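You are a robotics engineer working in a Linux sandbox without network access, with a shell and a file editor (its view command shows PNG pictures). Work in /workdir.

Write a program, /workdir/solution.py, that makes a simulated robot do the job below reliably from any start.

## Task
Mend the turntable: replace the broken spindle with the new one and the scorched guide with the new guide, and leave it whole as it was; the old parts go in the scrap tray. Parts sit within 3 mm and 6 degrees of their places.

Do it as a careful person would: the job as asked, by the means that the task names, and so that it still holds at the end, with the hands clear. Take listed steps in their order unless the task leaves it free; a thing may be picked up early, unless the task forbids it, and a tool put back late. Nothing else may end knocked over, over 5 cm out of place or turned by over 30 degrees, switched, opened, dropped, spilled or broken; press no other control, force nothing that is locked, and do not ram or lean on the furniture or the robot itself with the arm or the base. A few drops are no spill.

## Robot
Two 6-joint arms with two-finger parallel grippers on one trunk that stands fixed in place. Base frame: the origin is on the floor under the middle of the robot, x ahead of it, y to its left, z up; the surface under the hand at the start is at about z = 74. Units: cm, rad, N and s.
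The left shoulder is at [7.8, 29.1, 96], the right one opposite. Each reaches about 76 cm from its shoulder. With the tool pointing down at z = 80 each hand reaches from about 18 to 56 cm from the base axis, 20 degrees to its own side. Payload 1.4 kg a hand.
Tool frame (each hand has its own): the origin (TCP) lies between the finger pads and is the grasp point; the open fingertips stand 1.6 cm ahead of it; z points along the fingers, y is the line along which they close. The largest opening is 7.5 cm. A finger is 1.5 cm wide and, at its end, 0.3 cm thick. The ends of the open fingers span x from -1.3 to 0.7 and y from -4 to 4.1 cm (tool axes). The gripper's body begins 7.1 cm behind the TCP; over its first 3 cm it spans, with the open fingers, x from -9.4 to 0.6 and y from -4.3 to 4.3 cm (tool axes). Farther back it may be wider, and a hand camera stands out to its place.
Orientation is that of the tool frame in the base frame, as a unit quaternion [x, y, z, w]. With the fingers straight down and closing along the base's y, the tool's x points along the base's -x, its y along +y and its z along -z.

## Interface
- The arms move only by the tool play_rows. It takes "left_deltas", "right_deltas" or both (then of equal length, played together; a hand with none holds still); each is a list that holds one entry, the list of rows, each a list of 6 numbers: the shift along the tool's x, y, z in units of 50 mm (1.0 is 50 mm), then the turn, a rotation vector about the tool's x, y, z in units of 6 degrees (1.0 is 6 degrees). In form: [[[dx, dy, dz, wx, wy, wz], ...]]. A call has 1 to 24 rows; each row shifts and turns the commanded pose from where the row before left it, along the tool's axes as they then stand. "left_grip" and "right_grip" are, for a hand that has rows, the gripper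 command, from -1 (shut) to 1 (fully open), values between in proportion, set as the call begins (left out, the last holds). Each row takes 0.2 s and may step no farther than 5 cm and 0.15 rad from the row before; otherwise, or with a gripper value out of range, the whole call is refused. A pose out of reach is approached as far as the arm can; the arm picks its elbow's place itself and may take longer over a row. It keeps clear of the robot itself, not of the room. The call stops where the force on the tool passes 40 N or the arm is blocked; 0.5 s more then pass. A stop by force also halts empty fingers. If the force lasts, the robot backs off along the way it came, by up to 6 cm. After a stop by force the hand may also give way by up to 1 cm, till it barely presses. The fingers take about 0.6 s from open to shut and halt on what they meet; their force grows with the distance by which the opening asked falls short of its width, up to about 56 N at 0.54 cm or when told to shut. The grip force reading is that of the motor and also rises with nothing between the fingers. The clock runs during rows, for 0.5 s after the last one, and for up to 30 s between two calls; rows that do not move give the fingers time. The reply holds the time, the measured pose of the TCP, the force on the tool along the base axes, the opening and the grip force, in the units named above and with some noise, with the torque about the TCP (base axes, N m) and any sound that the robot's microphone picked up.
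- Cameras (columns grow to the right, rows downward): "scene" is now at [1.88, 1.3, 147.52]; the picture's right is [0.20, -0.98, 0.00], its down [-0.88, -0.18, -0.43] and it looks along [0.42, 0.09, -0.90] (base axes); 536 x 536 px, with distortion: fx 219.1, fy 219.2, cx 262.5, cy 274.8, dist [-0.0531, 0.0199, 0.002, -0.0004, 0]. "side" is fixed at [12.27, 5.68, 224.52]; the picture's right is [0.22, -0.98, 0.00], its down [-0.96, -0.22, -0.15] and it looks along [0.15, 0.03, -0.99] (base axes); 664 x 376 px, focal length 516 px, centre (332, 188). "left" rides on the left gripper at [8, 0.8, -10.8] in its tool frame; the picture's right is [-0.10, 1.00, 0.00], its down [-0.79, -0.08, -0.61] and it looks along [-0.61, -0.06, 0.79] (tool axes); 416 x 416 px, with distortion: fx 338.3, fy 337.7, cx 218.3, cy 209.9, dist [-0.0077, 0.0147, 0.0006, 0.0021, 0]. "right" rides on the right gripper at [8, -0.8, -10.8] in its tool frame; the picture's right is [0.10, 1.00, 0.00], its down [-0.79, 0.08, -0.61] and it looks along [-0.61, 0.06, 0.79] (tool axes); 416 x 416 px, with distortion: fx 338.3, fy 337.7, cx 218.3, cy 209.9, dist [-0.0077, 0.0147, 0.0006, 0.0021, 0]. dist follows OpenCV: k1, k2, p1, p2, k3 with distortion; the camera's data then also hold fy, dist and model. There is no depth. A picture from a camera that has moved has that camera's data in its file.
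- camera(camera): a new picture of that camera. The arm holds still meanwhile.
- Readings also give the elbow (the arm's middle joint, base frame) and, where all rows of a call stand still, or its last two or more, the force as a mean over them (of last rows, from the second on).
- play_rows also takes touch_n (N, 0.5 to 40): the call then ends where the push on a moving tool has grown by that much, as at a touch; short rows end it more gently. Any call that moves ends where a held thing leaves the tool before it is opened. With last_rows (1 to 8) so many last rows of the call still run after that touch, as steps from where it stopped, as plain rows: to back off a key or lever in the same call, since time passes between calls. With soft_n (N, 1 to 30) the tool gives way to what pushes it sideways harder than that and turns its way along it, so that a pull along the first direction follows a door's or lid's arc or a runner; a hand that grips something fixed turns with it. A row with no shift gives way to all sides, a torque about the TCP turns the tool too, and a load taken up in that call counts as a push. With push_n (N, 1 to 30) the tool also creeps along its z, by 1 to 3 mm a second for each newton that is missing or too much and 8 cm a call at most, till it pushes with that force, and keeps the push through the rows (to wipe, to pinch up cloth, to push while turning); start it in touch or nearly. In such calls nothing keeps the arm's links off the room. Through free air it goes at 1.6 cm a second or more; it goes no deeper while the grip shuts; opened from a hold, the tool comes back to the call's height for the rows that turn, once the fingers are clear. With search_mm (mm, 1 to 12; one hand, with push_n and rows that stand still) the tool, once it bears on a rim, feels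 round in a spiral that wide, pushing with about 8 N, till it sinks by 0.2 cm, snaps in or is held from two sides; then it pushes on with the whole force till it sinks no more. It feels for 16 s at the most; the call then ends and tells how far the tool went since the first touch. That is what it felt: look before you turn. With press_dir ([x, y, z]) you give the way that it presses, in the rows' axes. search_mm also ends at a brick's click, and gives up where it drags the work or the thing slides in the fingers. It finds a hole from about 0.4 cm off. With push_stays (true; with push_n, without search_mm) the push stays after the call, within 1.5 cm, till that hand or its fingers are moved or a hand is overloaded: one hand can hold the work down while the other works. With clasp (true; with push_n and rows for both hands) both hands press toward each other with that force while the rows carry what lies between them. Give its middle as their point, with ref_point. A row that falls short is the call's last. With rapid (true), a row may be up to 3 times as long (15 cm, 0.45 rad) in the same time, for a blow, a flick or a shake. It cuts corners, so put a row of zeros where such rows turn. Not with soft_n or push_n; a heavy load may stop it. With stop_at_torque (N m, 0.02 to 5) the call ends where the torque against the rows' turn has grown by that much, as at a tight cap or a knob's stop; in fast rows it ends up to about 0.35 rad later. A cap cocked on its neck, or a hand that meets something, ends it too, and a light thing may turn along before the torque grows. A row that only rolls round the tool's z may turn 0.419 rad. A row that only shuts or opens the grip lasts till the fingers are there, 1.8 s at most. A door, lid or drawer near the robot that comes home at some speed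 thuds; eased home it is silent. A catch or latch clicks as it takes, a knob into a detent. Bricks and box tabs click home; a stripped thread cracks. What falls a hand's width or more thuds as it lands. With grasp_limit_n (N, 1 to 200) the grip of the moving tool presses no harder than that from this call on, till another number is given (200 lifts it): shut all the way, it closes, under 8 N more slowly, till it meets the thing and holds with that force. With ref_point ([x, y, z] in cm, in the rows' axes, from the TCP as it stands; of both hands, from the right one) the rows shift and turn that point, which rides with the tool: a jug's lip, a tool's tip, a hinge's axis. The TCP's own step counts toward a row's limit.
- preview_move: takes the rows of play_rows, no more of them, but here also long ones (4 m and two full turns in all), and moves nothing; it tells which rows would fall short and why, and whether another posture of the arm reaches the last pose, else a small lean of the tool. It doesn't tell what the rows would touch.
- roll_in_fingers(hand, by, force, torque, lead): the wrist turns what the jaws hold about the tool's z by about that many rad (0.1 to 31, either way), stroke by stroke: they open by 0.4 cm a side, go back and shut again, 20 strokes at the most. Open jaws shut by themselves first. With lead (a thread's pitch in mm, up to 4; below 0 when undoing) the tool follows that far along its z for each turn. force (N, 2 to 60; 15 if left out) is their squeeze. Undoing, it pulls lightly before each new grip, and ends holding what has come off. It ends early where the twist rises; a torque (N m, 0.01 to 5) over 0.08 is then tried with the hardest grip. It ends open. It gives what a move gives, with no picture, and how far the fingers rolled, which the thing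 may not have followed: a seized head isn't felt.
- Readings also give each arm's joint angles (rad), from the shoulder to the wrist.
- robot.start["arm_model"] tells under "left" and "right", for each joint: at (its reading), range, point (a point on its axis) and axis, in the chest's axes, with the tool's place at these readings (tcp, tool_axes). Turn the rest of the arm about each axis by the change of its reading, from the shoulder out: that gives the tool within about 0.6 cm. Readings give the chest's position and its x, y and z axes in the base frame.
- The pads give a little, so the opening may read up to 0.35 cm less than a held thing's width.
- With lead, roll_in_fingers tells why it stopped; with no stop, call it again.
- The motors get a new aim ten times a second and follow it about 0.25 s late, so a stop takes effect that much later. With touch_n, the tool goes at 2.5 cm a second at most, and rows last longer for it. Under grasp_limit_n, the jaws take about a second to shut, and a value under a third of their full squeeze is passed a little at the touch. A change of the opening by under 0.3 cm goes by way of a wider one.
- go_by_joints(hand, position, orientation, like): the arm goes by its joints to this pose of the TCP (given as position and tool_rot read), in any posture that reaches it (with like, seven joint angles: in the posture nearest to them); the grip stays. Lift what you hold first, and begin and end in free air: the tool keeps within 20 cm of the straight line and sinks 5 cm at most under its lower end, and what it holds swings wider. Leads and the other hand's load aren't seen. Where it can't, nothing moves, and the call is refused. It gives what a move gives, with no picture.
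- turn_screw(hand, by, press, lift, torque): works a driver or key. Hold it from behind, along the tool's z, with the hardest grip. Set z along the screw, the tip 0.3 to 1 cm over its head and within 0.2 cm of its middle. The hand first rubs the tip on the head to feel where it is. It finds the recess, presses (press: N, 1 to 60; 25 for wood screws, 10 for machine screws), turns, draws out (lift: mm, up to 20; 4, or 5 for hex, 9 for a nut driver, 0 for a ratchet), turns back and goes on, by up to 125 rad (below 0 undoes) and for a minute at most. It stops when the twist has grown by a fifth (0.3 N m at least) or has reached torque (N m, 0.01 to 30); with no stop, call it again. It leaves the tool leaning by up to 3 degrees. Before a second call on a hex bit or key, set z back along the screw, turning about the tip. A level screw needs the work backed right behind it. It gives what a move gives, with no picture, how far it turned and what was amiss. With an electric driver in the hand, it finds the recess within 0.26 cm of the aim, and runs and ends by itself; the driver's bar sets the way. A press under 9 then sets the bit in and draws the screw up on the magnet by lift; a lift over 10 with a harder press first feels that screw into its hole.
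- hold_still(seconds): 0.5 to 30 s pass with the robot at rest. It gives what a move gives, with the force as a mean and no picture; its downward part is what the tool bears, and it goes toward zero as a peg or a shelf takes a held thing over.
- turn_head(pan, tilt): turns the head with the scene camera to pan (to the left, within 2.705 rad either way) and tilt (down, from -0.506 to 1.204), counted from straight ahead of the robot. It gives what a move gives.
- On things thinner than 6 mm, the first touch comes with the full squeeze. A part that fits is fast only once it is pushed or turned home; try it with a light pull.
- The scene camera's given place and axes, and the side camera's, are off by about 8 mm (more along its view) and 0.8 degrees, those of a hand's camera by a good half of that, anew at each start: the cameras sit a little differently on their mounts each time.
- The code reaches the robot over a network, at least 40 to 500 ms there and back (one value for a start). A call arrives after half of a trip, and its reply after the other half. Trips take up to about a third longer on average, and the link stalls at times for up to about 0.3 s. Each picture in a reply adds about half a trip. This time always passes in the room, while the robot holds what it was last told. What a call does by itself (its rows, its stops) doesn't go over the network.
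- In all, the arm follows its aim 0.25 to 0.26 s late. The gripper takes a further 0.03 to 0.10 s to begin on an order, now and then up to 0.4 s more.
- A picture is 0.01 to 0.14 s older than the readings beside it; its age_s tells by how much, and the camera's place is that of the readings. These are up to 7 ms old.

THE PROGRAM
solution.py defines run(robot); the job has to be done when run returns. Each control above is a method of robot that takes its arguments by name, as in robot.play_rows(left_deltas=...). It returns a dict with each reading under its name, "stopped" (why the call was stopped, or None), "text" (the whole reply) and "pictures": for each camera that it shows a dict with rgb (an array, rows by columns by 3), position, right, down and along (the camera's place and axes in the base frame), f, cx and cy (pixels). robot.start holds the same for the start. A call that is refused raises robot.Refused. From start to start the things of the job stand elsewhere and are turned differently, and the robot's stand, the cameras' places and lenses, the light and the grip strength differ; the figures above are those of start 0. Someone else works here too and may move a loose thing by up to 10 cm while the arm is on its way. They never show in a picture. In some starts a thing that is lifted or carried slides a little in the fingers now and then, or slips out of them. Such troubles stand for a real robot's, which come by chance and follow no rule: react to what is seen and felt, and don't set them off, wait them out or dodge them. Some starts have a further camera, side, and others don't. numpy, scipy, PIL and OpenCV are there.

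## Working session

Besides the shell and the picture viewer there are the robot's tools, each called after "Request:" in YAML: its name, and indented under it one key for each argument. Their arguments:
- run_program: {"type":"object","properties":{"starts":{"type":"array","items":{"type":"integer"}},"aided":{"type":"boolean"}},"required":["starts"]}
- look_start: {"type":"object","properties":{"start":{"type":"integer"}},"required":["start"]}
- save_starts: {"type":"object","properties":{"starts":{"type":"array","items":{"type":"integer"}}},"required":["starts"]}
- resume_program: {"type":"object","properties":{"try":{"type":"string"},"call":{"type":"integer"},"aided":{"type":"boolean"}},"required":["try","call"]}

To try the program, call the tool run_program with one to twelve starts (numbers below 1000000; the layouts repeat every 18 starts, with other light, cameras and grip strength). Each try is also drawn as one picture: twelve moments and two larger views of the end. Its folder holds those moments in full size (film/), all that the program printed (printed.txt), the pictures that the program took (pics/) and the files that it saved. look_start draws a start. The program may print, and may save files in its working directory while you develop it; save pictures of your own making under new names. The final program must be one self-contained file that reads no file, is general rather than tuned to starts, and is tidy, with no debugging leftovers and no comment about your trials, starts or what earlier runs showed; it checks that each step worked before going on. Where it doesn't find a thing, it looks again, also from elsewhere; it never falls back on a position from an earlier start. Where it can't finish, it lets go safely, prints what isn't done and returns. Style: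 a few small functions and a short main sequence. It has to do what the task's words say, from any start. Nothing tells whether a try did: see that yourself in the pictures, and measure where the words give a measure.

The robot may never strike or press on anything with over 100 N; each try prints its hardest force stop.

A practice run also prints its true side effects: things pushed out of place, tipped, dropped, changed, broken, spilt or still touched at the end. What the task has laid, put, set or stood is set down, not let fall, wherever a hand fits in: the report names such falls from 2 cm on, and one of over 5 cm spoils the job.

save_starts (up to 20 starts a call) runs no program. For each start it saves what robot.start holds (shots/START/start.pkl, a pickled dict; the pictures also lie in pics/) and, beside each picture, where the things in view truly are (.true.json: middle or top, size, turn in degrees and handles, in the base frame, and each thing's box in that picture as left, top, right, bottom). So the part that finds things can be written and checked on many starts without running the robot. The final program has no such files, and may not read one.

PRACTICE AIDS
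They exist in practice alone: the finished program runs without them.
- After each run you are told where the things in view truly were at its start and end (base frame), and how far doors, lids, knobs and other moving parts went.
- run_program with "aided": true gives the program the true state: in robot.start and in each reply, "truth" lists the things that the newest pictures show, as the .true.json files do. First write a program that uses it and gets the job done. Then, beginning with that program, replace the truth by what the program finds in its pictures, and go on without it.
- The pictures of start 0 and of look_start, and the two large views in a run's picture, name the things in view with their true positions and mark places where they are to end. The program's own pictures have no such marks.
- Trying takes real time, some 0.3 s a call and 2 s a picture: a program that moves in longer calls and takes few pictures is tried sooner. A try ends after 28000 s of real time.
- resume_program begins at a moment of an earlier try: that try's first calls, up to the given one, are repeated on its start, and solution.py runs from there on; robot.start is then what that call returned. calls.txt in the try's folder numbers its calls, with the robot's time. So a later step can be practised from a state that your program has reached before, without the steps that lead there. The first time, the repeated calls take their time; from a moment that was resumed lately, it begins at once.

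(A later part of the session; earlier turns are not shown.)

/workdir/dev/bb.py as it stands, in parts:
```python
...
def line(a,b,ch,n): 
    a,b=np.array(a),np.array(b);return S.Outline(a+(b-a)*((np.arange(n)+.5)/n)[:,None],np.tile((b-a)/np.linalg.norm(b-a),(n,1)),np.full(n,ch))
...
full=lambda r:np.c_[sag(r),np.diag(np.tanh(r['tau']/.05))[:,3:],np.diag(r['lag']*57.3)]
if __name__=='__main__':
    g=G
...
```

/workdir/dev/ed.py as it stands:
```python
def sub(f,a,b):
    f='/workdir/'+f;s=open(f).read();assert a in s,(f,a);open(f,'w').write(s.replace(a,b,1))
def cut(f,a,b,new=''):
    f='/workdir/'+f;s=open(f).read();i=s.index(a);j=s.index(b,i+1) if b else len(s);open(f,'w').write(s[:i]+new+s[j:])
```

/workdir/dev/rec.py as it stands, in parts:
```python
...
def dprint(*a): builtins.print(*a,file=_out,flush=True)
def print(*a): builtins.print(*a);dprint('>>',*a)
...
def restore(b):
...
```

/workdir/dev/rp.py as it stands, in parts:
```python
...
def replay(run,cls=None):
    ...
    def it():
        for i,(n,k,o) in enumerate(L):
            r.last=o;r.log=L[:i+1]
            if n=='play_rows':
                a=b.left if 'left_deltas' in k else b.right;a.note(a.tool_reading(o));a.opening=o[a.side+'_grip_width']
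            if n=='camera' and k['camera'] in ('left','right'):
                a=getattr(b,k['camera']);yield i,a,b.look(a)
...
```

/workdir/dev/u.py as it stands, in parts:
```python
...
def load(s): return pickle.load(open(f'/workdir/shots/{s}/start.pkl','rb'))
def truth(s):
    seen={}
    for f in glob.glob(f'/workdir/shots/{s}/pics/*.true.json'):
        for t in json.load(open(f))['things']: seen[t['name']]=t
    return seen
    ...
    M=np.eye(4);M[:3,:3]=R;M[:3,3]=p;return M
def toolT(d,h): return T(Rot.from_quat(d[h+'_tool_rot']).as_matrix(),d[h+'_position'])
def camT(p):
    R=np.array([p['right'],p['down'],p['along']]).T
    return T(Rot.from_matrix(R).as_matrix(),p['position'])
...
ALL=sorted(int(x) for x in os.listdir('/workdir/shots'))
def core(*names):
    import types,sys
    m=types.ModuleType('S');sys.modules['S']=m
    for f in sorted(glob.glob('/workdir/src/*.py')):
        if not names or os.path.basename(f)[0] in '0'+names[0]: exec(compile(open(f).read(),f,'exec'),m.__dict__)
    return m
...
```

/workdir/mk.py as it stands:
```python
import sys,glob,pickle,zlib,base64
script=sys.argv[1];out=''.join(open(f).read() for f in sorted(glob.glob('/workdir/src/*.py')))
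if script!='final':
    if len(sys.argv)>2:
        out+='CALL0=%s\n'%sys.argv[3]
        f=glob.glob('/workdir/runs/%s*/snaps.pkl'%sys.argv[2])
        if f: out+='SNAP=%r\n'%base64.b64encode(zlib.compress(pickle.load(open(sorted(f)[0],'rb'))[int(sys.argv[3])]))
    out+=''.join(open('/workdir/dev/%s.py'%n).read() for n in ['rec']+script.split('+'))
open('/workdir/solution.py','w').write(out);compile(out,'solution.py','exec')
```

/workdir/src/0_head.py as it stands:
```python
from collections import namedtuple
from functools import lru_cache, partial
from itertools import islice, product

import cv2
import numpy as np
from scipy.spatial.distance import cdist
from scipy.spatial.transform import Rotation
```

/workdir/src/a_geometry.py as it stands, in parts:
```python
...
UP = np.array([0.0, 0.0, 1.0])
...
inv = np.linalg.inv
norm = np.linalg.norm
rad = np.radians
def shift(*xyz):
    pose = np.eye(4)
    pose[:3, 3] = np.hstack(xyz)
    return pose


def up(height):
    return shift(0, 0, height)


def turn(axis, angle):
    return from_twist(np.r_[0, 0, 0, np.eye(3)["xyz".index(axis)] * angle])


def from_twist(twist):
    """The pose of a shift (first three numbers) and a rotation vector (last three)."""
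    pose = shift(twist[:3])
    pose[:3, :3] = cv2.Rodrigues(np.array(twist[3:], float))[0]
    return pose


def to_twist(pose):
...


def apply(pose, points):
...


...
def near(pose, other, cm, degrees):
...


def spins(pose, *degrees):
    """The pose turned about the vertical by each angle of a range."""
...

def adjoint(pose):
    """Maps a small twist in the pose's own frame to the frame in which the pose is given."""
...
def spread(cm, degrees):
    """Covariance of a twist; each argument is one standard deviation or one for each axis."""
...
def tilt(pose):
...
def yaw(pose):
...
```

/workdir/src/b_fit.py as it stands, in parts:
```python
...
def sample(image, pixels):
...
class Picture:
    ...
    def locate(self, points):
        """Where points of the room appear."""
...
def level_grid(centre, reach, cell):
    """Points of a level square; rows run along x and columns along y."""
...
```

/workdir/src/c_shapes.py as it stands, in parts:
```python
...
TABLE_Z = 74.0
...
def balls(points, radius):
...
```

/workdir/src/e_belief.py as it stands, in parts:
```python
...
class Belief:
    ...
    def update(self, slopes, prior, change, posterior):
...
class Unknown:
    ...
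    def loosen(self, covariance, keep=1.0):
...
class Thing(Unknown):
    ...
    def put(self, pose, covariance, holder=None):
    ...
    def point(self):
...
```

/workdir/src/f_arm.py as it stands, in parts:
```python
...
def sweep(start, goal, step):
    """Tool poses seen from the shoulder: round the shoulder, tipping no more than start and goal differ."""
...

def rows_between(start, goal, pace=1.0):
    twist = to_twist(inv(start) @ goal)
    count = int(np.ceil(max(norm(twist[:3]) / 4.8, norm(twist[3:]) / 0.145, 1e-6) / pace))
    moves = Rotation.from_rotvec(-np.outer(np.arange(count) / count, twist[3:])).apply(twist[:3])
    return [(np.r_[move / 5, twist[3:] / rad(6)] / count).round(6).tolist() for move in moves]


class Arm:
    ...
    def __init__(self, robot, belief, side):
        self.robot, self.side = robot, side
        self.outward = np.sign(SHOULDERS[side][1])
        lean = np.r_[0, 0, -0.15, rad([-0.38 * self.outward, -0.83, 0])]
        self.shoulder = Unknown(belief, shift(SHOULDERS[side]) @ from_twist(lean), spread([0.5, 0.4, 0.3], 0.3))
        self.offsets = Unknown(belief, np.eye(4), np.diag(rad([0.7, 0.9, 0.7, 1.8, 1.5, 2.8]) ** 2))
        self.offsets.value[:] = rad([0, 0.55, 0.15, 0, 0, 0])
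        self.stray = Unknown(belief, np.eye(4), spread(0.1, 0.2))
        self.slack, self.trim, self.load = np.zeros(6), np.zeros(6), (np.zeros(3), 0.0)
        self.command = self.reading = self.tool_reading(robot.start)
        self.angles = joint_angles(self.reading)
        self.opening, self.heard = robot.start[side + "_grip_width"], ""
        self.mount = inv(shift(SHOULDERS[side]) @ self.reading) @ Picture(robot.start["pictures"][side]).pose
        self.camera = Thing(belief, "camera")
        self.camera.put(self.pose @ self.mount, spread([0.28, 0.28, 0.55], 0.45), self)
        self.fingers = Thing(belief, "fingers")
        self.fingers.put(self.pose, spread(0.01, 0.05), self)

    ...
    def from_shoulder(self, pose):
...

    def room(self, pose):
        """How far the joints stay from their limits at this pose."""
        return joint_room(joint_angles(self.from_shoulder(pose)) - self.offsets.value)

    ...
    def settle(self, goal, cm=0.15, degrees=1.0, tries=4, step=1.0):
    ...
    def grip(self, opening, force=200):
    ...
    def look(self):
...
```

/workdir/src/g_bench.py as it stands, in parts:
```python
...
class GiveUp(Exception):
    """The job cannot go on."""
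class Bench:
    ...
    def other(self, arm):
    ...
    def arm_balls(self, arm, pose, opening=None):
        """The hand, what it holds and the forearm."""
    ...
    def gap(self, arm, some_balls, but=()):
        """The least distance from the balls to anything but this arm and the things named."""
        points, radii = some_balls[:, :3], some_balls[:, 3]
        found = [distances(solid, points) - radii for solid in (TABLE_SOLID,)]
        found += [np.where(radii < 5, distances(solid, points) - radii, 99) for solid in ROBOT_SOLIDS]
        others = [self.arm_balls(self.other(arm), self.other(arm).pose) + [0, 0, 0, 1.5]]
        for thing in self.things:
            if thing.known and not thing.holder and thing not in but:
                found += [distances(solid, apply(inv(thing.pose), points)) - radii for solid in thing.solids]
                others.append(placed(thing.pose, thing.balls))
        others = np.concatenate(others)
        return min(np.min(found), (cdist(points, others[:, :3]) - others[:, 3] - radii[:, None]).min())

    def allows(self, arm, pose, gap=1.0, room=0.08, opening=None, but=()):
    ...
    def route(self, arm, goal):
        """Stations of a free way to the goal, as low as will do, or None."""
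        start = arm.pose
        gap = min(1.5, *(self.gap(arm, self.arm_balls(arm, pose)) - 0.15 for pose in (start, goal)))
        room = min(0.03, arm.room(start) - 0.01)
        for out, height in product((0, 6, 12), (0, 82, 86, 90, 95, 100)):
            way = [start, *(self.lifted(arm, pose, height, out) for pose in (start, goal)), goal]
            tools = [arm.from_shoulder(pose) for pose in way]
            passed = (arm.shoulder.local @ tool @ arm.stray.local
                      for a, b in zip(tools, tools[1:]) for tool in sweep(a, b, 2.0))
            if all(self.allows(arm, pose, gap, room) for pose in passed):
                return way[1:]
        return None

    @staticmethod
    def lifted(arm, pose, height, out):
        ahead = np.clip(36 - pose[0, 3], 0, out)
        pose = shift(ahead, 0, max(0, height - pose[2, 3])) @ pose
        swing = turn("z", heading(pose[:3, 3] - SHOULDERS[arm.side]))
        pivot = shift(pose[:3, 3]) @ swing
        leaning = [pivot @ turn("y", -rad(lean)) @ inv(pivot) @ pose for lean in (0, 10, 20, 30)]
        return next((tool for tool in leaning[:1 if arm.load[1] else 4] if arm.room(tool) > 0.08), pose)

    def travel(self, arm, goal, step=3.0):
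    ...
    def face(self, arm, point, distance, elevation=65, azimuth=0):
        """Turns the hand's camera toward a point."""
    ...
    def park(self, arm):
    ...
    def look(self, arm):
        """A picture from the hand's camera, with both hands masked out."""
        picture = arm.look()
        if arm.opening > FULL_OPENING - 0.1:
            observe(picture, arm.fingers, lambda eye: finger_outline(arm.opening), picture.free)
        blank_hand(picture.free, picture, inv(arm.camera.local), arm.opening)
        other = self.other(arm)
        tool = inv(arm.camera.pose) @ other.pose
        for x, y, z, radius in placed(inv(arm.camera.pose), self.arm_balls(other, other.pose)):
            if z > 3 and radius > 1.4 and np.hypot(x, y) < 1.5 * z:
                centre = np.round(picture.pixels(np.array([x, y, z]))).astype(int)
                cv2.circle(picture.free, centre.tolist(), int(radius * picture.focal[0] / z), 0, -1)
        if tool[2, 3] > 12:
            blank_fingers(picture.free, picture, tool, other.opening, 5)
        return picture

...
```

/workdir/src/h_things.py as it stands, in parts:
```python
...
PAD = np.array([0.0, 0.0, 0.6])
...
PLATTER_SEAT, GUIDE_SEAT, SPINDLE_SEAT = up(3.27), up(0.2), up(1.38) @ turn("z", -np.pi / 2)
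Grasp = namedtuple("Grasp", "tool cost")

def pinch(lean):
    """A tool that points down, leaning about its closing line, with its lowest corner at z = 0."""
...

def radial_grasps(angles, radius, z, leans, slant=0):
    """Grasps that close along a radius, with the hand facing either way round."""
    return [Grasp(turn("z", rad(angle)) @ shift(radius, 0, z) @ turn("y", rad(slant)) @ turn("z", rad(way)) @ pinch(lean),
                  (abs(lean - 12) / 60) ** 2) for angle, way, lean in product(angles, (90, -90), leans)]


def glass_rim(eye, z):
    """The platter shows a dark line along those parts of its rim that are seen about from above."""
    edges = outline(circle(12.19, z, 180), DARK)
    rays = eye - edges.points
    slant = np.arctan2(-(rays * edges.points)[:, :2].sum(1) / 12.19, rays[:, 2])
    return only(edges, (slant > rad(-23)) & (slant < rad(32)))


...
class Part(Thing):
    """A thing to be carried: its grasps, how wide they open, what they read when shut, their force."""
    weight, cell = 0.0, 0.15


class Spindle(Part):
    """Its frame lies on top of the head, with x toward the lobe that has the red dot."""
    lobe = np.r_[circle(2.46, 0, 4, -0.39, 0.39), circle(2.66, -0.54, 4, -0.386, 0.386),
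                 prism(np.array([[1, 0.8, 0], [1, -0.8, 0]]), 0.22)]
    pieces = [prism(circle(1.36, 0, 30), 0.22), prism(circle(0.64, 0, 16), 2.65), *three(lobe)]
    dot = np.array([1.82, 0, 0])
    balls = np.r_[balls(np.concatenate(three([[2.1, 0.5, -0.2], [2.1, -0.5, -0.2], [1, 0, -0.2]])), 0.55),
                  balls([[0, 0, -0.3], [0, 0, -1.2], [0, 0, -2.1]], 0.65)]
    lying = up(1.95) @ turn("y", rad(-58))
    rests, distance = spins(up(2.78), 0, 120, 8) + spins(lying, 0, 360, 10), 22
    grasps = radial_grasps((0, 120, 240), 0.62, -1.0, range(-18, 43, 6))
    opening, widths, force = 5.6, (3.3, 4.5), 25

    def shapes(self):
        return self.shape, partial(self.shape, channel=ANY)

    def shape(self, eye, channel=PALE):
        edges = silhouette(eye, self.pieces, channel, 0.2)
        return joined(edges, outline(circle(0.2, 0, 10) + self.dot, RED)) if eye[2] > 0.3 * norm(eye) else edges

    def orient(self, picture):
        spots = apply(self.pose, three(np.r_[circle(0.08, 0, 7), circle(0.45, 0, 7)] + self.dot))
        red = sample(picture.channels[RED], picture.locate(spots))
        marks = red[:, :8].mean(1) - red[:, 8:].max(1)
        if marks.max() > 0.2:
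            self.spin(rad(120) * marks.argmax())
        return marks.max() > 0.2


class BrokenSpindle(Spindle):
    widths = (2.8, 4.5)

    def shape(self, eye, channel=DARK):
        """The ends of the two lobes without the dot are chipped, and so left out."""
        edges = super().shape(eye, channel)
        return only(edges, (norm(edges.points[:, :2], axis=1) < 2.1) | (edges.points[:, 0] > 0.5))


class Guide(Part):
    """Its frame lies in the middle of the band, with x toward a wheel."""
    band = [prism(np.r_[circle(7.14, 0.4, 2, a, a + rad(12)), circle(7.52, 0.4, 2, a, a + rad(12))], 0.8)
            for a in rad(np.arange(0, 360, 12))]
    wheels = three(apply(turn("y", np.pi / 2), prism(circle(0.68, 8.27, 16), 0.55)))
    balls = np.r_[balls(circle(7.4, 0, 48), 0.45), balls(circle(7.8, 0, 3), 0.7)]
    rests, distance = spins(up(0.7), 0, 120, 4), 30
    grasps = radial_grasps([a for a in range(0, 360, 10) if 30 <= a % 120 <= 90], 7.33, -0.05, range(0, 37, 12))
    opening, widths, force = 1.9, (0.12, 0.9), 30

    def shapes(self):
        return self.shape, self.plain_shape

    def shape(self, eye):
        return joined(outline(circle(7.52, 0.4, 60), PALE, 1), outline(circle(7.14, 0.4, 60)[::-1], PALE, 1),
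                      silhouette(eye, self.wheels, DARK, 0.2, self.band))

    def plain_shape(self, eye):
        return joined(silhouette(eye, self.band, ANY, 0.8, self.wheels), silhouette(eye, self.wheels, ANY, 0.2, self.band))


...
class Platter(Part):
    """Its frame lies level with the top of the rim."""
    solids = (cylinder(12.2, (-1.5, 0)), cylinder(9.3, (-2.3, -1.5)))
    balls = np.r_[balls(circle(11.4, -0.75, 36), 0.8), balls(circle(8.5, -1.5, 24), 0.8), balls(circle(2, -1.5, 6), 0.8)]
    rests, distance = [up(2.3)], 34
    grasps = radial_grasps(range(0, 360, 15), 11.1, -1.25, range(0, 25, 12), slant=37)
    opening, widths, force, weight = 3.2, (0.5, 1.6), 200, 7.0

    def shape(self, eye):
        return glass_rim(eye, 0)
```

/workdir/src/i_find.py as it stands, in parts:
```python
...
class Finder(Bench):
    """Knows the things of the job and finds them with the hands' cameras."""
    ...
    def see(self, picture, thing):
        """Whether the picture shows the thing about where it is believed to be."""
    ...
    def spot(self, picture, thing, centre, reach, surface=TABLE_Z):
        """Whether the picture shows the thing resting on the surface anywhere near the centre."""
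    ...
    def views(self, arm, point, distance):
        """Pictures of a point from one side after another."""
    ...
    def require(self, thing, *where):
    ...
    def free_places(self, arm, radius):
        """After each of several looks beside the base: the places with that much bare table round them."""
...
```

```bash
cd /workdir/dev; cat > /tmp/e.py <<'E'
from ed import *
sub('src/h_things.py','''    grasps = radial_grasps(range(0, 360, 15), 11.1, -1.25, range(0, 25, 12), slant=37)
    opening, widths, force, weight = 3.2, (0.5, 1.6), 200, 7.0''','''    grasps = radial_grasps(range(0, 360, 15), 10.97, -1.7, range(0, 25, 12), 2.7, (0.25, 1.5), slant=33)
    force, weight = 200, 7.0''')
sub('src/h_things.py','"Grasp", "tool cost"','"Grasp", "tool opening widths cost"')
cut('src/h_things.py','def radial_grasps','def glass_rim','''def radial_grasps(angles, radius, z, leans, opening, widths, slant=0, cost=0.0):
    """Grasps that close along a radius, with the hand facing either way round."""
    return [Grasp(turn("z", rad(angle)) @ shift(radius, 0, z) @ turn("y", rad(slant)) @ turn("z", rad(way)) @ pinch(lean),
                  opening, widths, cost + (abs(lean - 12) / 60) ** 2)
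            for angle, way, lean in product(angles, (90, -90), leans)]


def moved(pose, grasps):
    return [grasp._replace(tool=pose @ grasp.tool) for grasp in grasps]


''')
sub('src/h_things.py','''    rests, distance = spins(up(2.78), 0, 120, 8) + spins(lying, 0, 360, 10), 22
    grasps = radial_grasps((0, 120, 240), 0.62, -1.0, range(-18, 43, 6))
    opening, widths, force = 5.6, (3.3, 4.5), 25
''','''    on_edge, on_head = up(2.2) @ turn("y", rad(-85)), turn("y", np.pi)
    rests = spins(up(2.78), 0, 120, 8) + spins(lying, 0, 360, 10) + spins(on_head, 0, 120, 8)
    along_lobe = radial_grasps((0, 120, 240), 0.62, -1.0, range(-18, 43, 6), 5.6, (3.3, 4.5))
    across_lobes = moved(shift(-0.4, 0, 0), radial_grasps([90], 0, -1.0, range(-54, 61, 6), 7.0, (4.6, 5.5), cost=0.25))
    by_stem = moved(on_head, radial_grasps((30, 90, 150), 0, 1.0, range(-60, 61, 10), 3.2, (0.9, 1.6), cost=0.5))
    grasps = along_lobe + across_lobes + moved(turn("z", rad(120)), across_lobes) + moved(turn("z", rad(240)), across_lobes) + by_stem
    distance, force = 22, 25
''')
sub('src/h_things.py','''class BrokenSpindle(Spindle):
    widths = (2.8, 4.5)
''','''class BrokenSpindle(Spindle):
    grasps = [grasp._replace(widths=(0.7 * grasp.widths[0], grasp.widths[1])) for grasp in Spindle.grasps]

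    def orient(self, picture):
        return super().orient(picture) or self.point[2] < TABLE_Z + 5
''')
sub('src/h_things.py','''        return marks.max() > 0.2

''','''        return marks.max() > 0.2 or tilt(self.pose) > rad(150)

''')
sub('src/h_things.py','''7.33, -0.05, range(0, 37, 12))
    opening, widths, force = 1.9, (0.12, 0.9), 30''','''7.33, -0.05, range(0, 37, 12),
                           1.9, (0.12, 0.9))
    force = 30''')
sub('src/h_things.py','''    """A thing to be carried: its grasps, how wide they open, what they read when shut, their force."""''','''    """A thing to be carried: it has grasps, a force to hold it with and a weight."""''')
cut('src/g_bench.py','''        for out, height in product((0, 6, 12)''','''    @staticmethod''','''        for out, height, straight in product((0, 6, 12), (0, 82, 84, 86, 88, 91, 95, 100), (False, True)):
            first, last = (arm.from_shoulder(self.lifted(arm, pose, height, out)) for pose in (start, goal))
            tools = [arm.from_shoulder(start), first, *(chord(first, last) if straight else [last]), arm.from_shoulder(goal)]
            passed = (tool for a, b in zip(tools, tools[1:]) for tool in sweep(a, b, 1.5))
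            if all(self.allows(arm, arm.in_room(tool), gap, room) for tool in passed):
                return [arm.in_room(tool) for tool in tools[1:]]
        return None

''')
sub('src/f_arm.py','''def rows_between''','''def chord(start, goal):
    """A sweep along the straight line."""
    poses = sweep(start, goal, 9.0)
    for count, pose in enumerate(poses, 1):
        pose[:3, 3] = start[:3, 3] + (goal[:3, 3] - start[:3, 3]) * count / len(poses)
    return poses


def rows_between''')
sub('src/f_arm.py','''    def room(self''','''    def in_room(self, tool):
        return self.shoulder.local @ tool @ self.stray.local

    def room(self''')
E
PYTHONPATH=. python /tmp/e.py
cat > ../src/j_handle.py <<'E'


# ---------------------------------------------------------------- picking and placing

Plan = namedtuple("Plan", "arm grasp goal")


class Retry(Exception):
    """A step did not work and is to be begun again."""


def need(condition, trouble):
    if not condition:
        raise Retry(trouble)


def in_fingers(tool, cm, degrees):
    """Doubt about a part's pose, given along and about the axes of the tool that holds it."""
    slopes = adjoint(tool @ shift(PAD))
    return slopes @ spread(cm, degrees) @ slopes.T


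def hand_fits(bench, arm, part, pose, grasp):
    """Whether the open hand has room at a part with this pose; toward the fingertips it needs less."""
    tool = pose @ grasp.tool
    hand = bench.arm_balls(arm, tool, grasp.opening)
    hand[:, 3] += np.minimum(0.1 * norm(hand[:, :3] - tool[:3, 3], axis=1), 1.3) - 0.35
    return bench.gap(arm, hand, [part, bench.other(arm)]) > 0


def make_plan(bench, part, goals, arms):
    """The arm, grasp and goal that leave the joints the most room, or None."""
    options, pose = [], part.pose
    turns = [norm(to_twist(inv(pose) @ goal)[3:]) for goal in goals]
    for (rank, arm), grasp in product(enumerate(arms), part.grasps):
        room = min(arm.room(pose @ grasp.tool), 0.5)
        if room > 0.08 and hand_fits(bench, arm, part, pose, grasp):
            for goal, angle in zip(goals, turns):
                least = min(room, arm.room(goal @ grasp.tool))
                options += [(grasp.cost + 0.02 * angle + 0.2 * rank - least, Plan(arm, grasp, goal))] * (least > 0.08)
    plans = (plan for _, plan in sorted(options, key=lambda option: option[0]))
    return next((plan for plan in plans if hand_fits(bench, plan.arm, part, plan.goal, plan.grasp)), None)


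class Transfer:
    """One hand takes one part from where it lies to a goal."""

    def __init__(self, bench, part, plan):
        self.bench, self.part, self.origin = bench, part, part.pose
        self.arm, self.grasp, self.goal = plan
        self.free_trim = self.arm.trim

    def holds(self):
        return self.part.holder is self.arm and self.grasp.widths[0] < self.arm.opening < self.grasp.widths[1]

    def check(self):
        need(self.holds(), "it is not between the fingers")

    def reach(self):
        """Brings the open fingers round the part, looking on the way whether it is still there."""
        bench, arm, part, tool = self.bench, self.arm, self.part, self.grasp.tool
        arm.grip(self.grasp.opening)
        need(bench.travel(arm, part.pose @ tool @ up(-4.5)), "there is no way to it")
        for back in (1.8, 0):
            need(bench.see(bench.look(arm), part) or part.weight, "it has been moved")
            arm.settle(part.pose @ tool @ up(-back), 0.2, tries=3, step=0.6)
        need(near(arm.pose, part.pose @ tool, 0.6, 3), "the hand is blocked")

    def pick(self, height):
        arm, part, tool = self.arm, self.part, self.grasp.tool
        self.reach()
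        self.origin, self.free_trim = part.pose, arm.trim
        arm.grip(0, part.force)
        start = arm.pose
        caught = from_twist(to_twist(inv(start) @ part.pose @ tool) * [1, 0, 1, bool(part.weight), 1, 0])
        part.put(start @ caught @ inv(tool), in_fingers(tool, [0.25, 0.1, 0.25], 3), arm)
        self.check()
        arm.load = (apply(part.local, -1.5 * UP), part.weight)
        for more in (0, 1, 2):
            arm.move(up(height + more) @ start, step=0.4)
            self.check()
            if arm.pose[2, 3] > start[2, 3] + height - 1:
                return
        raise Retry("it does not come loose")

    def watch(self, looker, *landmarks):
        """Sees how the part sits in the fingers, allowing for a slide if it is not where it was."""
        picture = self.bench.look(looker)
        for thing in landmarks:
            self.bench.see(picture, thing)
        for cm, degrees in ((0.03, 0.3), ([0.3, 0.1, 0.3], [3, 6, 3]), ([0.6, 0.2, 0.6], [8, 18, 8])):
            self.part.loosen(in_fingers(inv(self.part.local), cm, degrees))
            if self.bench.see(picture, self.part):
                return True
        return False

    def move(self, pose, **options):
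        self.arm.move(pose @ inv(self.part.local), **options)
        self.check()

    def carry(self, pose):
        arrived = self.bench.travel(self.arm, pose @ inv(self.part.local), 1.5 if self.part.weight else 2.0)
        self.check()
        need(arrived, "there is no way to carry it")

    def align(self, seat, height):
        """Holds the part over its seat on the base until the pictures show it there."""
        base, helper = self.bench.base, self.bench.other(self.arm)
        for count, looker in enumerate((helper, self.arm) * 4):
            self.watch(looker, base)
            goal = up(height) @ base.pose @ seat
            if not near(self.part.pose, goal, 0.25, 1.2) or norm((self.part.point - goal[:3, 3])[:2]) > 0.1:
                self.move(goal, step=0.4)
            elif count:
                break

    def lower(self, goal, press=1.0):
        self.move(goal, step=0.25, press=press)

    def release(self):
        """Lets the support take the part over, opens the fingers and draws them away."""
        arm, part, pose = self.arm, self.part, self.arm.pose
        if part.holder:
            part.put(part.pose, spread(0.4, 3))
        if arm.load[1]:
            arm.load, arm.trim = (np.zeros(3), 0.0), self.free_trim
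            arm.move(pose, press=0)
        arm.grip(self.grasp.opening)
        arm.move(pose @ up(-2.5), up(3) @ pose @ up(-3.5), step=0.6)
E
cat > ../src/k_main.py <<'E'


# ---------------------------------------------------------------- the job

ATTEMPTS = 8


class Job(Finder):
    """The steps of the repair; each is repeated until the pictures show it done."""

    def bring(self, part, arrived, goals, arms, set_down):
        """Takes the part to one of the goals, by way of the bare table if no grasp suits both ends."""
        for _ in range(ATTEMPTS):
            self.require(part)
            if arrived():
                return
            plan, finish = make_plan(self, part, goals(), arms), set_down
            if plan is None:
                plan, finish = self.plan_regrasp(part, arms), self.lay
            transfer = Transfer(self, part, plan)
            try:
                finish(transfer)
            except Retry as trouble:
                print(f"{part.name}: {trouble}; trying again")
                self.let_go(transfer)
        raise GiveUp(f"the {part.name} does not get to its place")

    def plan_regrasp(self, part, arms):
        raise GiveUp(f"no hand can take the {part.name}")

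    def let_go(self, transfer):
        """Puts a part that is still held back where it was taken from, and frees the hand."""
        if transfer.holds():
            with suppress(Retry):
                transfer.carry(up(2) @ transfer.origin)
                transfer.lower(transfer.origin)
        transfer.release()

    def lay(self, transfer):
        self.park(self.other(transfer.arm))
        transfer.pick(3.0)
        transfer.watch(transfer.arm)
        transfer.carry(up(2.5) @ transfer.goal)
        transfer.watch(transfer.arm)
        transfer.lower(transfer.goal)
        transfer.release()

    def fit(self, seat, transfer):
        helper, part = self.other(transfer.arm), transfer.part
        self.park(helper)
        transfer.pick(3.0)
        transfer.watch(transfer.arm)
        transfer.carry(up(3.2) @ self.base.pose @ seat)
        self.face(helper, part.point - 2 * UP, part.distance + 4, 58)
        transfer.align(seat, part.hover)
        transfer.lower(self.base.pose @ seat, part.press)
        need(near(part.pose, self.base.pose @ seat, 0.7, 8), "it does not go home")
        transfer.release()

    def set_platter_aside(self):
        self.require(self.new_guide, apply(self.base.pose, [0, 30, -4]))

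        def goals():
            places = next((found for found in self.free_places(self.left, 14) if len(found) > 10), None)
            if places is None:
                raise GiveUp("there is no room on the table for the platter")
            return spins(shift(places[norm(places - [38, 45, TABLE_Z], axis=1).argmin()]) @ Platter.rests[0], 0, 360, 10)

        self.bring(self.platter, lambda: self.platter.point[2] < TABLE_Z + 3, goals, [self.left], self.lay)

    def scrap(self, part):
        def arrived():
            return (np.abs(apply(inv(self.tray.pose) @ part.pose, part.balls[:, :3])) < [11.3, 12.3, 3]).all()

        def goals():
            return spins(self.tray.pose @ up(-2.6) @ part.rests[0], 0, 360, 15)

        self.require(self.tray)
        self.bring(part, arrived, goals, [self.right, self.left], self.lay)

    def install(self, part, seat, turns, arms):
        def seats():
            return [seat @ turn("z", rad(angle)) for angle in turns]

        def arrived():
            return any(near(part.pose, self.base.pose @ place, 0.25, 4) for place in seats())

        def fit(transfer):
            self.fit(min(seats(), key=lambda place: norm(to_twist(inv(transfer.goal) @ self.base.pose @ place))), transfer)

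        self.bring(part, arrived, lambda: [self.base.pose @ place for place in seats()], arms, fit)

    def replace_spindle(self):
        self.scrap(self.old_spindle)
        self.require(self.new_spindle, apply(self.base.pose, [-14, -27, -3]))
        self.install(self.new_spindle, SPINDLE_SEAT, [0], [self.right, self.left])

    def find_old_guide(self):
        if not any(self.see(picture, self.base) and self.spot(picture, self.old_guide, self.base.point, 1.0, self.base.point[2] - 0.5)
                   for picture in self.views(self.right, self.base.point, 30)):
            raise GiveUp("the scorched guide is not to be seen")
        self.guide_seat = GUIDE_SEAT @ turn("z", yaw(inv(self.base.pose) @ self.old_guide.pose))

    def replace_guide(self):
        self.scrap(self.old_guide)
        self.install(self.new_guide, self.guide_seat, [0, 120, 240], [self.left, self.right])

    def put_platter_back(self):
        self.install(self.platter, PLATTER_SEAT, [0], [self.left, self.right])


def run(robot):
    job = Job(robot)
    for step in (job.survey, job.set_platter_aside, job.find_old_guide, job.replace_spindle, job.replace_guide, job.put_platter_back):
        step()
E
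cat > /tmp/e.py <<'E'
from ed import *
sub('src/0_head.py','from functools','from contextlib import suppress\nfrom functools')
sub('src/g_bench.py','''        others = [self.arm_balls(self.other(arm), self.other(arm).pose) + [0, 0, 0, 1.5]]
''','''        other = self.other(arm)
        others = [np.zeros((1, 4)) if other in but else self.arm_balls(other, other.pose) + [0, 0, 0, 1.5]]
''')
sub('src/h_things.py','weight, cell = 0.0, 0.15','weight, cell, hover, press = 0.0, 0.15, 1.0, 1.0')
sub('src/h_things.py','distance, force = 22, 25','distance, force, hover, press = 22, 25, 1.9, 4.0')
E
PYTHONPATH=. python /tmp/e.py
cat > z0.py <<'E'
def main(r):
    b=Job(r);steps=[b.survey,b.set_platter_aside,b.find_old_guide,b.replace_spindle,b.replace_guide,b.put_platter_back]
    b.stage=0;restore(b)
    for i in range(b.stage,len(steps)):
        b.stage=i;dprint('=====',steps[i].__name__,len(r.log)-1);steps[i]()
E
cd ..; python mk.py z0
```

```text
(no output)
```

Request:
run_program:
  starts: [4,8]
  aided: true

```text
start 4: the program crashed; ended at 66 s after 32 calls; force stops 0; side effects: none; picture: runs/026_start4/film.png
truly, at the start (base frame, cm): new guide middle [52.1, 22.5, 74.7], turned -71.0 degrees; glass platter middle [48.0, -7.0, 81.1], turned -90.0 degrees; new spindle middle [31.6, -26.2, 75.4], turned -121.0 degrees; scrap top [54.5, -39.0, 74.4], turned -90.0 degrees; drilled block middle [36.5, -32.0, 74.8], turned -90.0 degrees; third new guide wheel middle [44.2, 24.1, 74.7], turned to -0.0 degrees (shut 0.0, open 360.0); scrap tray middle [54.5, -39.0, 75.5], turned -90.0 degrees; first new guide wheel middle [54.6, 14.9, 74.7], turned to -0.0 degrees (shut 0.0, open 360.0)
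truly, at the end (base frame, cm): new guide middle [52.1, 22.5, 74.7], turned -71.0 degrees; glass platter middle [48.0, -7.0, 81.1], turned -90.0 degrees; new spindle middle [31.6, -26.2, 75.4], turned -121.0 degrees; scrap top [54.5, -39.0, 74.4], turned -90.0 degrees; third new guide wheel middle [44.2, 24.1, 74.7], turned to -0.0 degrees (shut 0.0, open 360.0); drilled block middle [36.5, -32.0, 74.8], turned -90.0 degrees; first new guide wheel middle [54.6, 14.9, 74.7], turned to -0.0 degrees (shut 0.0, open 360.0); second new guide wheel middle [57.4, 28.5, 74.7], turned to -0.0 degrees (shut 0.0, open 360.0); scrap tray middle [54.5, -39.0, 75.5], turned -90.0 degrees
truly, parts that move: third new guide wheel turns from 0 (shut) to 360 (open) degrees: -0 at the start, -0 to -0 on the way, -0 at the end; first new guide wheel turns from 0 (shut) to 360 (open) degrees: -0 at the start, -0 to -0 on the way, -0 at the end; second new guide wheel turns from 0 (shut) to 360 (open) degrees: -0 at the start, -0 to -0 on the way, -0 at the end
Traceback (most recent call last):
  File "solution.py", line 1420, in run
    try: main(r)
         ~~~~^^^
  File "solution.py", line 1444, in main
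    b.stage=i;dprint('=====',steps[i].__name__,len(r.log)-1);steps[i]()
                                                             ~~~~~~~~^^
  File "solution.py", line 1318, in set_platter_aside
    self.bring(self.platter, lambda: self.platter.point[2] < TABLE_Z + 3, goals, [self.left], self.lay)
    ~~~~~~~~~~^^^^^^^^^^^^^^^^^^^^^^^^^^^^^^^^^^^^^^^^^^^^^^^^^^^^^^^^^^^^^^^^^^^^^^^^^^^^^^^^^^^^^^^^^
  File "solution.py", line 1266, in bring
    plan, finish = make_plan(self, part, goals(), arms), set_down
                   ~~~~~~~~~^^^^^^^^^^^^^^^^^^^^^^^^^^^
  File "solution.py", line 1160, in make_plan
    options += [(grasp.cost + 0.02 * angle + 0.2 * rank - least, Plan(arm, grasp, goal))] * (least > 0.08)
               ~~~~~~~~~~~~~~~~~~~~~~~~~~~~~~~~~~~~~~~~~~~~~~~~~~~~~~~~~~~~~~~~~~~~~~~~~~~^~~~~~~~~~~~~~~~
TypeError: can't multiply sequence by non-int of type 'numpy.bool'

start 8: the program crashed; ended at 77 s after 34 calls; force stops 0; side effects: none; picture: runs/026_start8/film.png
truly, at the start (base frame, cm): new guide middle [44.6, 26.1, 74.7], turned -39.0 degrees; glass platter middle [38.0, -7.0, 81.1], turned -90.0 degrees; new spindle middle [25.4, -26.6, 75.4], turned -170.0 degrees; scrap top [44.5, -39.0, 74.4], turned -90.0 degrees; drilled block middle [26.5, -32.0, 74.8], turned -90.0 degrees; third new guide wheel middle [37.2, 23.2, 74.7], turned to -0.0 degrees (shut 0.0, open 360.0); scrap tray middle [44.5, -39.0, 75.5], turned -90.0 degrees
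truly, at the end (base frame, cm): new guide middle [44.6, 26.1, 74.7], turned -39.0 degrees; glass platter middle [38.0, -7.0, 81.1], turned -90.0 degrees; new spindle middle [25.4, -26.6, 75.4], turned -170.0 degrees; scrap top [44.5, -39.0, 74.4], turned -90.0 degrees; second new guide wheel middle [45.9, 34.0, 74.7], turned to -0.0 degrees (shut 0.0, open 360.0); drilled block middle [26.5, -32.0, 74.8], turned -90.0 degrees; third new guide wheel middle [37.2, 23.2, 74.7], turned to -0.0 degrees (shut 0.0, open 360.0); first new guide wheel middle [50.8, 21.0, 74.7], turned to 0.0 degrees (shut 0.0, open 360.0); scrap tray middle [44.5, -39.0, 75.5], turned -90.0 degrees; leaflet middle [70.1, -1.4, 87.3], turned -92.0 degrees
truly, parts that move: third new guide wheel turns from 0 (shut) to 360 (open) degrees: -0 at the start, -0 to -0 on the way, -0 at the end; first new guide wheel turns from 0 (shut) to 360 (open) degrees: 0 at the start, 0 to 0 on the way, 0 at the end; second new guide wheel turns from 0 (shut) to 360 (open) degrees: -0 at the start, -0 to -0 on the way, -0 at the end
Traceback (most recent call last):
  File "solution.py", line 1420, in run
    try: main(r)
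         ~~~~^^^
  File "solution.py", line 1444, in main
    b.stage=i;dprint('=====',steps[i].__name__,len(r.log)-1);steps[i]()
                                                             ~~~~~~~~^^
  File "solution.py", line 1318, in set_platter_aside
    self.bring(self.platter, lambda: self.platter.point[2] < TABLE_Z + 3, goals, [self.left], self.lay)
    ~~~~~~~~~~^^^^^^^^^^^^^^^^^^^^^^^^^^^^^^^^^^^^^^^^^^^^^^^^^^^^^^^^^^^^^^^^^^^^^^^^^^^^^^^^^^^^^^^^^
  File "solution.py", line 1266, in bring
    plan, finish = make_plan(self, part, goals(), arms), set_down
                   ~~~~~~~~~^^^^^^^^^^^^^^^^^^^^^^^^^^^
  File "solution.py", line 1160, in make_plan
    options += [(grasp.cost + 0.02 * angle + 0.2 * rank - least, Plan(arm, grasp, goal))] * (least > 0.08)
               ~~~~~~~~~~~~~~~~~~~~~~~~~~~~~~~~~~~~~~~~~~~~~~~~~~~~~~~~~~~~~~~~~~~~~~~~~~~^~~~~~~~~~~~~~~~
TypeError: can't multiply sequence by non-int of type 'numpy.bool'
```

```bash
cd /workdir/dev; cat > /tmp/e.py <<'E'
from ed import *
sub('src/j_handle.py','''                options += [(grasp.cost + 0.02 * angle + 0.2 * rank - least, Plan(arm, grasp, goal))] * (least > 0.08)''','''                if least > 0.08:
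                    options.append((grasp.cost + 0.02 * angle + 0.2 * rank - least, Plan(arm, grasp, goal)))''')
E
PYTHONPATH=. python /tmp/e.py
cat > mock.py <<'E'
import os;os.environ['OMP_NUM_THREADS']=os.environ['OPENBLAS_NUM_THREADS']='1'
from u import *
import sys,time,traceback
S=core();rad=np.radians;OUT=[]
S.print=lambda *a:OUT.append('   >> '+' '.join(map(str,a)))
class Robot:
    Refused=KeyError
    def __init__(s,st):
        s.start=load(st);s.T={h:toolT(s.start,h) for h in('left','right')};s.w={'left':7.5,'right':7.5};s.n=s.p=s.rows=0
        s.M={h:inv(s.T[h])@camT(s.start['pictures'][h]) for h in s.T}
    def play_rows(s,**k):
        h='left' if 'left_deltas' in k else 'right';s.n+=1
        for r in k[h+'_deltas'][0]: s.T[h]=s.T[h]@S.from_twist(np.r_[np.array(r[:3])*5,np.array(r[3:])*rad(6)]);s.rows+=1
        if h+'_grip' in k: s.w[h]=(k[h+'_grip']+1)*3.75 if k[h+'_grip']>-1 else s.shut
        return {'stopped':None,'text':'',h+'_position':s.T[h][:3,3],h+'_tool_rot':Rot.from_matrix(s.T[h][:3,:3]).as_quat(),h+'_grip_width':s.w[h],'heard':'snap'}
    def camera(s,camera):
        C=s.T[camera]@s.M[camera];s.p+=1
        return {'pictures':{camera:dict(s.start['pictures'][camera],position=C[:3,3],right=C[:3,0],down=C[:3,1],along=C[:3,2])}}
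def inview(p,x): return S.sample(p.free,p.locate(x[None,None]))[0,0]>.5
def see(self,p,t): return t.known
def spot(self,p,t,c,reach,surface=74):
    P=self.T[t.name]
    if inview(p,P[:3,3]) and abs(P[:2,3]-c[:2]).max()<reach: t.put(P,S.spread(.1,1));return True
    return False
def free_places(self,arm,radius,*a):
    g=S.level_grid(S.apply(self.base.pose,[0,40*arm.outward,-5]),40,1.).reshape(-1,3);h=self.base.point
    g=g[(g[:,0]>h[0]-20+radius)&(abs(g[:,1]-h[1])<70-radius)]
    yield np.array([x for x in g if min(np.linalg.norm((x-self.new_guide.point)[:2])-9,abs(x-h)[1]-17)>radius+1])
S.Finder.see,S.Finder.spot,S.Finder.free_places=see,spot,free_places;S.observe=lambda *a:True
for c in (S.Spindle,S.BrokenSpindle,S.Platter): c.orient=lambda s,p:True
_ti=S.Transfer.__init__
def ti(self,b,part,plan):
    _ti(self,b,part,plan);a=plan.arm;a.robot.shut=np.mean(plan.grasp.widths);g=plan.grasp.tool
    f=lambda P:'%.2f/%.0f'%(a.room(P@g),180-np.degrees(S.tilt(P@g)))
    OUT.append('%s:%s o%.0f %s %s'%(''.join(w[0] for w in part.name.split()),a.side[0],plan.grasp.opening,f(part.pose),f(plan.goal)))
S.Transfer.__init__=ti
def go(st,change=None):
    OUT.clear();r=Robot(st);t={}
    for s in ALL:
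        if s%18==st%18: t.update(truth(s))
    h=np.array(t['glass platter']['centre']);B=S.shift(h[0],h[1],79)
    P=lambda n,z:S.shift(*t[n]['centre'][:2],z)@S.turn('z',rad(t[n]['yaw']))
    T={'base':B,'scrap tray':B@S.shift(6.5,-32,-2),'drilled block':B@S.shift(-11.5,-25,-3.4),'new guide':P('new guide',74.7),'new spindle':P('new spindle',76.78),'scorched guide':B@S.up(.2)@S.turn('z',rad(-40))}
    if st%18==10: T['new spindle']=P('new spindle',74)@S.Spindle.lying
    if change: change(T)
    S.Job.T=T;t0=time.time()
    try: S.run(r)
    except S.GiveUp as e: OUT.append('GIVEUP %s'%e)
    except Exception: OUT.append(traceback.format_exc())
    return '%d %.0fs calls %d pics %d rows %d | '%(st,time.time()-t0,r.n,r.p,r.rows)+' | '.join(OUT)
if __name__=='__main__':
    from multiprocessing import Pool
    for o in Pool(2).imap(go,[int(a) for a in sys.argv[1:]] or range(1,19)): print(o[:1500],flush=True)
E
time python mock.py
```

```text
1 2s calls 16 pics 13 rows 263 | GIVEUP no hand can take the glass platter
2 3s calls 16 pics 13 rows 245 | GIVEUP no hand can take the glass platter
3 3s calls 15 pics 13 rows 235 | GIVEUP no hand can take the glass platter
4 3s calls 15 pics 13 rows 221 | GIVEUP no hand can take the glass platter
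5 2s calls 16 pics 13 rows 221 | GIVEUP no hand can take the glass platter
6 2s calls 16 pics 13 rows 244 | GIVEUP no hand can take the glass platter
7 3s calls 16 pics 13 rows 232 | GIVEUP no hand can take the glass platter
8 3s calls 16 pics 13 rows 258 | GIVEUP no hand can take the glass platter
9 2s calls 16 pics 13 rows 236 | GIVEUP no hand can take the glass platter
10 6s calls 15 pics 13 rows 223 | GIVEUP no hand can take the glass platter
11 3s calls 17 pics 13 rows 242 | GIVEUP no hand can take the glass platter
12 3s calls 15 pics 13 rows 222 | GIVEUP no hand can take the glass platter
13 3s calls 17 pics 13 rows 243 | GIVEUP no hand can take the glass platter
14 3s calls 15 pics 13 rows 230 | GIVEUP no hand can take the glass platter
15 3s calls 16 pics 13 rows 249 | GIVEUP no hand can take the glass platter
16 2s calls 16 pics 13 rows 262 | GIVEUP no hand can take the glass platter
17 3s calls 16 pics 13 rows 235 | GIVEUP no hand can take the glass platter
18 2s calls 18 pics 13 rows 264 | GIVEUP no hand can take the glass platter
real	0m26.165s
user	0m50.198s
sys	0m0.678s
```

```bash
cd /workdir/dev; cat > /tmp/e.py <<'E'
from ed import *
sub('src/h_things.py','10.97, -1.7, range(0, 25, 12), 2.7,','11.03, -1.62, range(0, 25, 12), 2.2,')
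E
PYTHONPATH=. python /tmp/e.py; time python mock.py
```

```text
1 13s calls 58 pics 25 rows 768 | gp:l o2 0.59/35 0.95/35 |    >> glass platter: there is no way to carry it; trying again | gp:l o2 0.63/34 0.79/35 |    >> glass platter: there is no way to carry it; trying again | gp:l o2 0.84/35 0.79/35 |    >> glass platter: there is no way to carry it; trying again | GIVEUP no hand can take the glass platter
2 5s calls 58 pics 31 rows 711 | gp:l o2 0.66/35 0.51/35 | bs:r o6 0.54/24 0.78/24 | bs:r o6 0.59/10 0.57/12 | GIVEUP no hand can take the broken spindle
3 9s calls 43 pics 21 rows 577 | gp:l o2 0.55/35 0.83/35 |    >> glass platter: there is no way to carry it; trying again | gp:l o2 0.58/34 0.66/35 |    >> glass platter: there is no way to carry it; trying again | GIVEUP no hand can take the glass platter
4 4s calls 46 pics 26 rows 583 | gp:l o2 0.92/35 0.82/35 | bs:r o6 0.59/12 0.50/12 | GIVEUP no hand can take the broken spindle
5 30s calls 114 pics 52 rows 1225 | gp:l o2 0.71/35 0.51/35 | bs:r o6 0.89/12 0.99/12 | ns:r o6 0.51/12 0.29/12 |    >> new spindle: it does not go home; trying again | ns:r o6 0.50/12 0.29/12 |    >> new spindle: it does not go home; trying again | ns:r o6 0.57/18 0.11/18 |    >> new spindle: there is no way to carry it; trying again | ns:r o6 0.56/19 0.11/18 |    >> new spindle: there is no way to carry it; trying again | ns:r o6 0.55/19 0.11/18 |    >> new spindle: there is no way to carry it; trying again | GIVEUP no hand can take the new spindle
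6 9s calls 44 pics 21 rows 593 | gp:l o2 0.69/35 0.62/35 |    >> glass platter: there is no way to carry it; trying again | gp:l o2 0.55/35 0.71/35 |    >> glass platter: there is no way to carry it; trying again | GIVEUP no hand can take the glass platter
7 9s calls 126 pics 60 rows 1291 | gp:l o2 0.58/35 0.51/35 | bs:r o6 0.50/30 1.14/30 | bs:r o6 0.87/10 0.85/12 | bs:r o6 0.87/10 0.85/12 | bs:r o6 0.87/10 0.85/12 | bs:r o6 0.87/10 0.85/12 | bs:r o6 0.87/10 0.85/12 | bs:r o6 0.87/10 0.85/12 | bs:r o6 0.87/10 0.85/12 | GIVEUP the broken spindle does not get to its place
8 10s calls 123 pics 60 rows 1252 | gp:l o2 0.61/35 0.71/35 | bs:r o6 0.90/12 1.02/12 | bs:r o6 1.03/10 1.02/12 | bs:r o6 1.03/10 1.02/12 | bs:r o6 1.03/10 1.02/12 | bs:r o6 1.03/10 1.02/12 | bs:r o6 1.03/10 1.02/12 | bs:r o6 1.03/10 1.02/12 | bs:r o6 1.03/10 1.02/12 | GIVEUP the broken spindle does not get to its place
9 8s calls 122 pics 60 rows 1215 | gp:l o2 0.78/35 0.79/35 | bs:r o6 0.81/12 0.86/12 | bs:r o6 0.88/10 0.86/12 | bs:r o6 0.88/10 0.86/12 | bs:r o6 0.88/10 0.86/12 | bs:r o6 0.88/10 0.86/12 | bs:r o6 0.88/10 0.86/12 | bs:r o6 0.88/10 0.86/12 | bs:r o6 0.88/10 0.86/12 | GIVEUP the broken spindle does not get to its place
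10 8s calls 48 pics 26 rows 618 | gp:l o2 0.91/35 0.51/35 | bs:r o6 0.62/42 0.85/42 | GIVEUP no hand can take the broken spindle
11 9s calls 125 pics 60 rows 1263 | gp:l o2 0.75/35 0.65/35 | bs:r o6 0.59/24 1.05/24 | bs:r o6 0.93/10 0.91/12 | bs:r o6 0.93/10 0.91/12 | bs:r o6 0.93/10 0.91/12 | bs:r o6 0.93/10 0.91/12 | bs:r o6 0.93/10 0.91/12 | bs:r o6 0.93/10 0.91/12 | bs:r o6 0.93/10 0.91/12 | GIVEUP the broken spindle does not get to its place
12 4s calls 46 pics 26 rows 588 | gp:l o2 0.59/35 0.93/35 | bs:r o6 0.59/12 0.50/12 | GIVEUP no hand can take the broken spindle
13 9s calls 125 pics 60 rows 1259 | gp:l o2 0.75/35 0.51/35 | bs:r o6 0.59/24 1.05/24 | bs:r o6 0.93/10 0.91/12 | bs:r o6 0.93/10 0.91/12 | bs:r o6 0.93/10 0.91/12 | bs:r o6 0.93/10 0.91/12 | bs:r o6 0.93/10 0.91/12 | bs:r o6 0.93/10 0.91/12 | bs:r o6 0.93/10 0.91/12 | GIVEUP the broken spindle does not get to its place
14 8s calls 122 pics 60 rows 1229 | gp:l o2 0.60/35 0.57/35 | bs:r o6 0.62/18 1.09/18 | bs:r o6 0.94/10 0.93/12 | bs:r o6 0.94/10 0.93/12 | bs:r o6 0.94/10 0.93/12 | bs:r o6 0.94/10 0.93/12 | bs:r o6 0.94/10 0.93/12 | bs:r o6 0.94/10 0.93/12 | bs:r o6 0.94/10 0.93/12 | GIVEUP the broken spindle does not get to its place
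15 5s calls 58 pics 31 rows 710 | gp:l o2 0.66/35 0.60/35 | bs:r o6 0.54/24 0.78/24 | bs:r o6 0.59/10 0.57/12 | GIVEUP no hand can take the broken spindle
16 14s calls 58 pics 25 rows 767 | gp:l o2 0.59/35 0.92/35 |    >> glass platter: there is no way to carry it; trying again | gp:l o2 0.63/34 0.53/35 |    >> glass platter: there is no way to carry it; trying again | gp:l o2 0.84/35 0.53/35 |    >> glass platter: there is no way to carry it; trying again | GIVEUP no hand can take the glass platter
17 19s calls 72 pics 29 rows 907 | gp:l o2 0.95/35 0.69/35 |    >> glass platter: there is no way to carry it; trying again | gp:l o2 0.94/36 0.69/35 |    >> glass platter: there is no way to carry it; trying again | gp:l o2 0.52/35 0.79/35 |    >> glass platter: there is no way to carry it; trying again | gp:l o2 0.98/34 0.79/35 |    >> glass platter: there is no way to carry it; trying again | GIVEUP no hand can take the glass platter
18 13s calls 60 pics 25 rows 757 | gp:l o2 0.61/35 0.84/35 |    >> glass platter: there is no way to carry it; trying again | gp:l o2 0.60/35 0.84/35 |    >> glass platter: there is no way to carry it; trying again | gp:l o2 0.63/41 0.58/40 |    >> glass platter: there is no way to carry it; trying again | GIVEUP no hand can take the glass platter
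real	1m36.299s
user	3m2.613s
sys	0m1.743s
```

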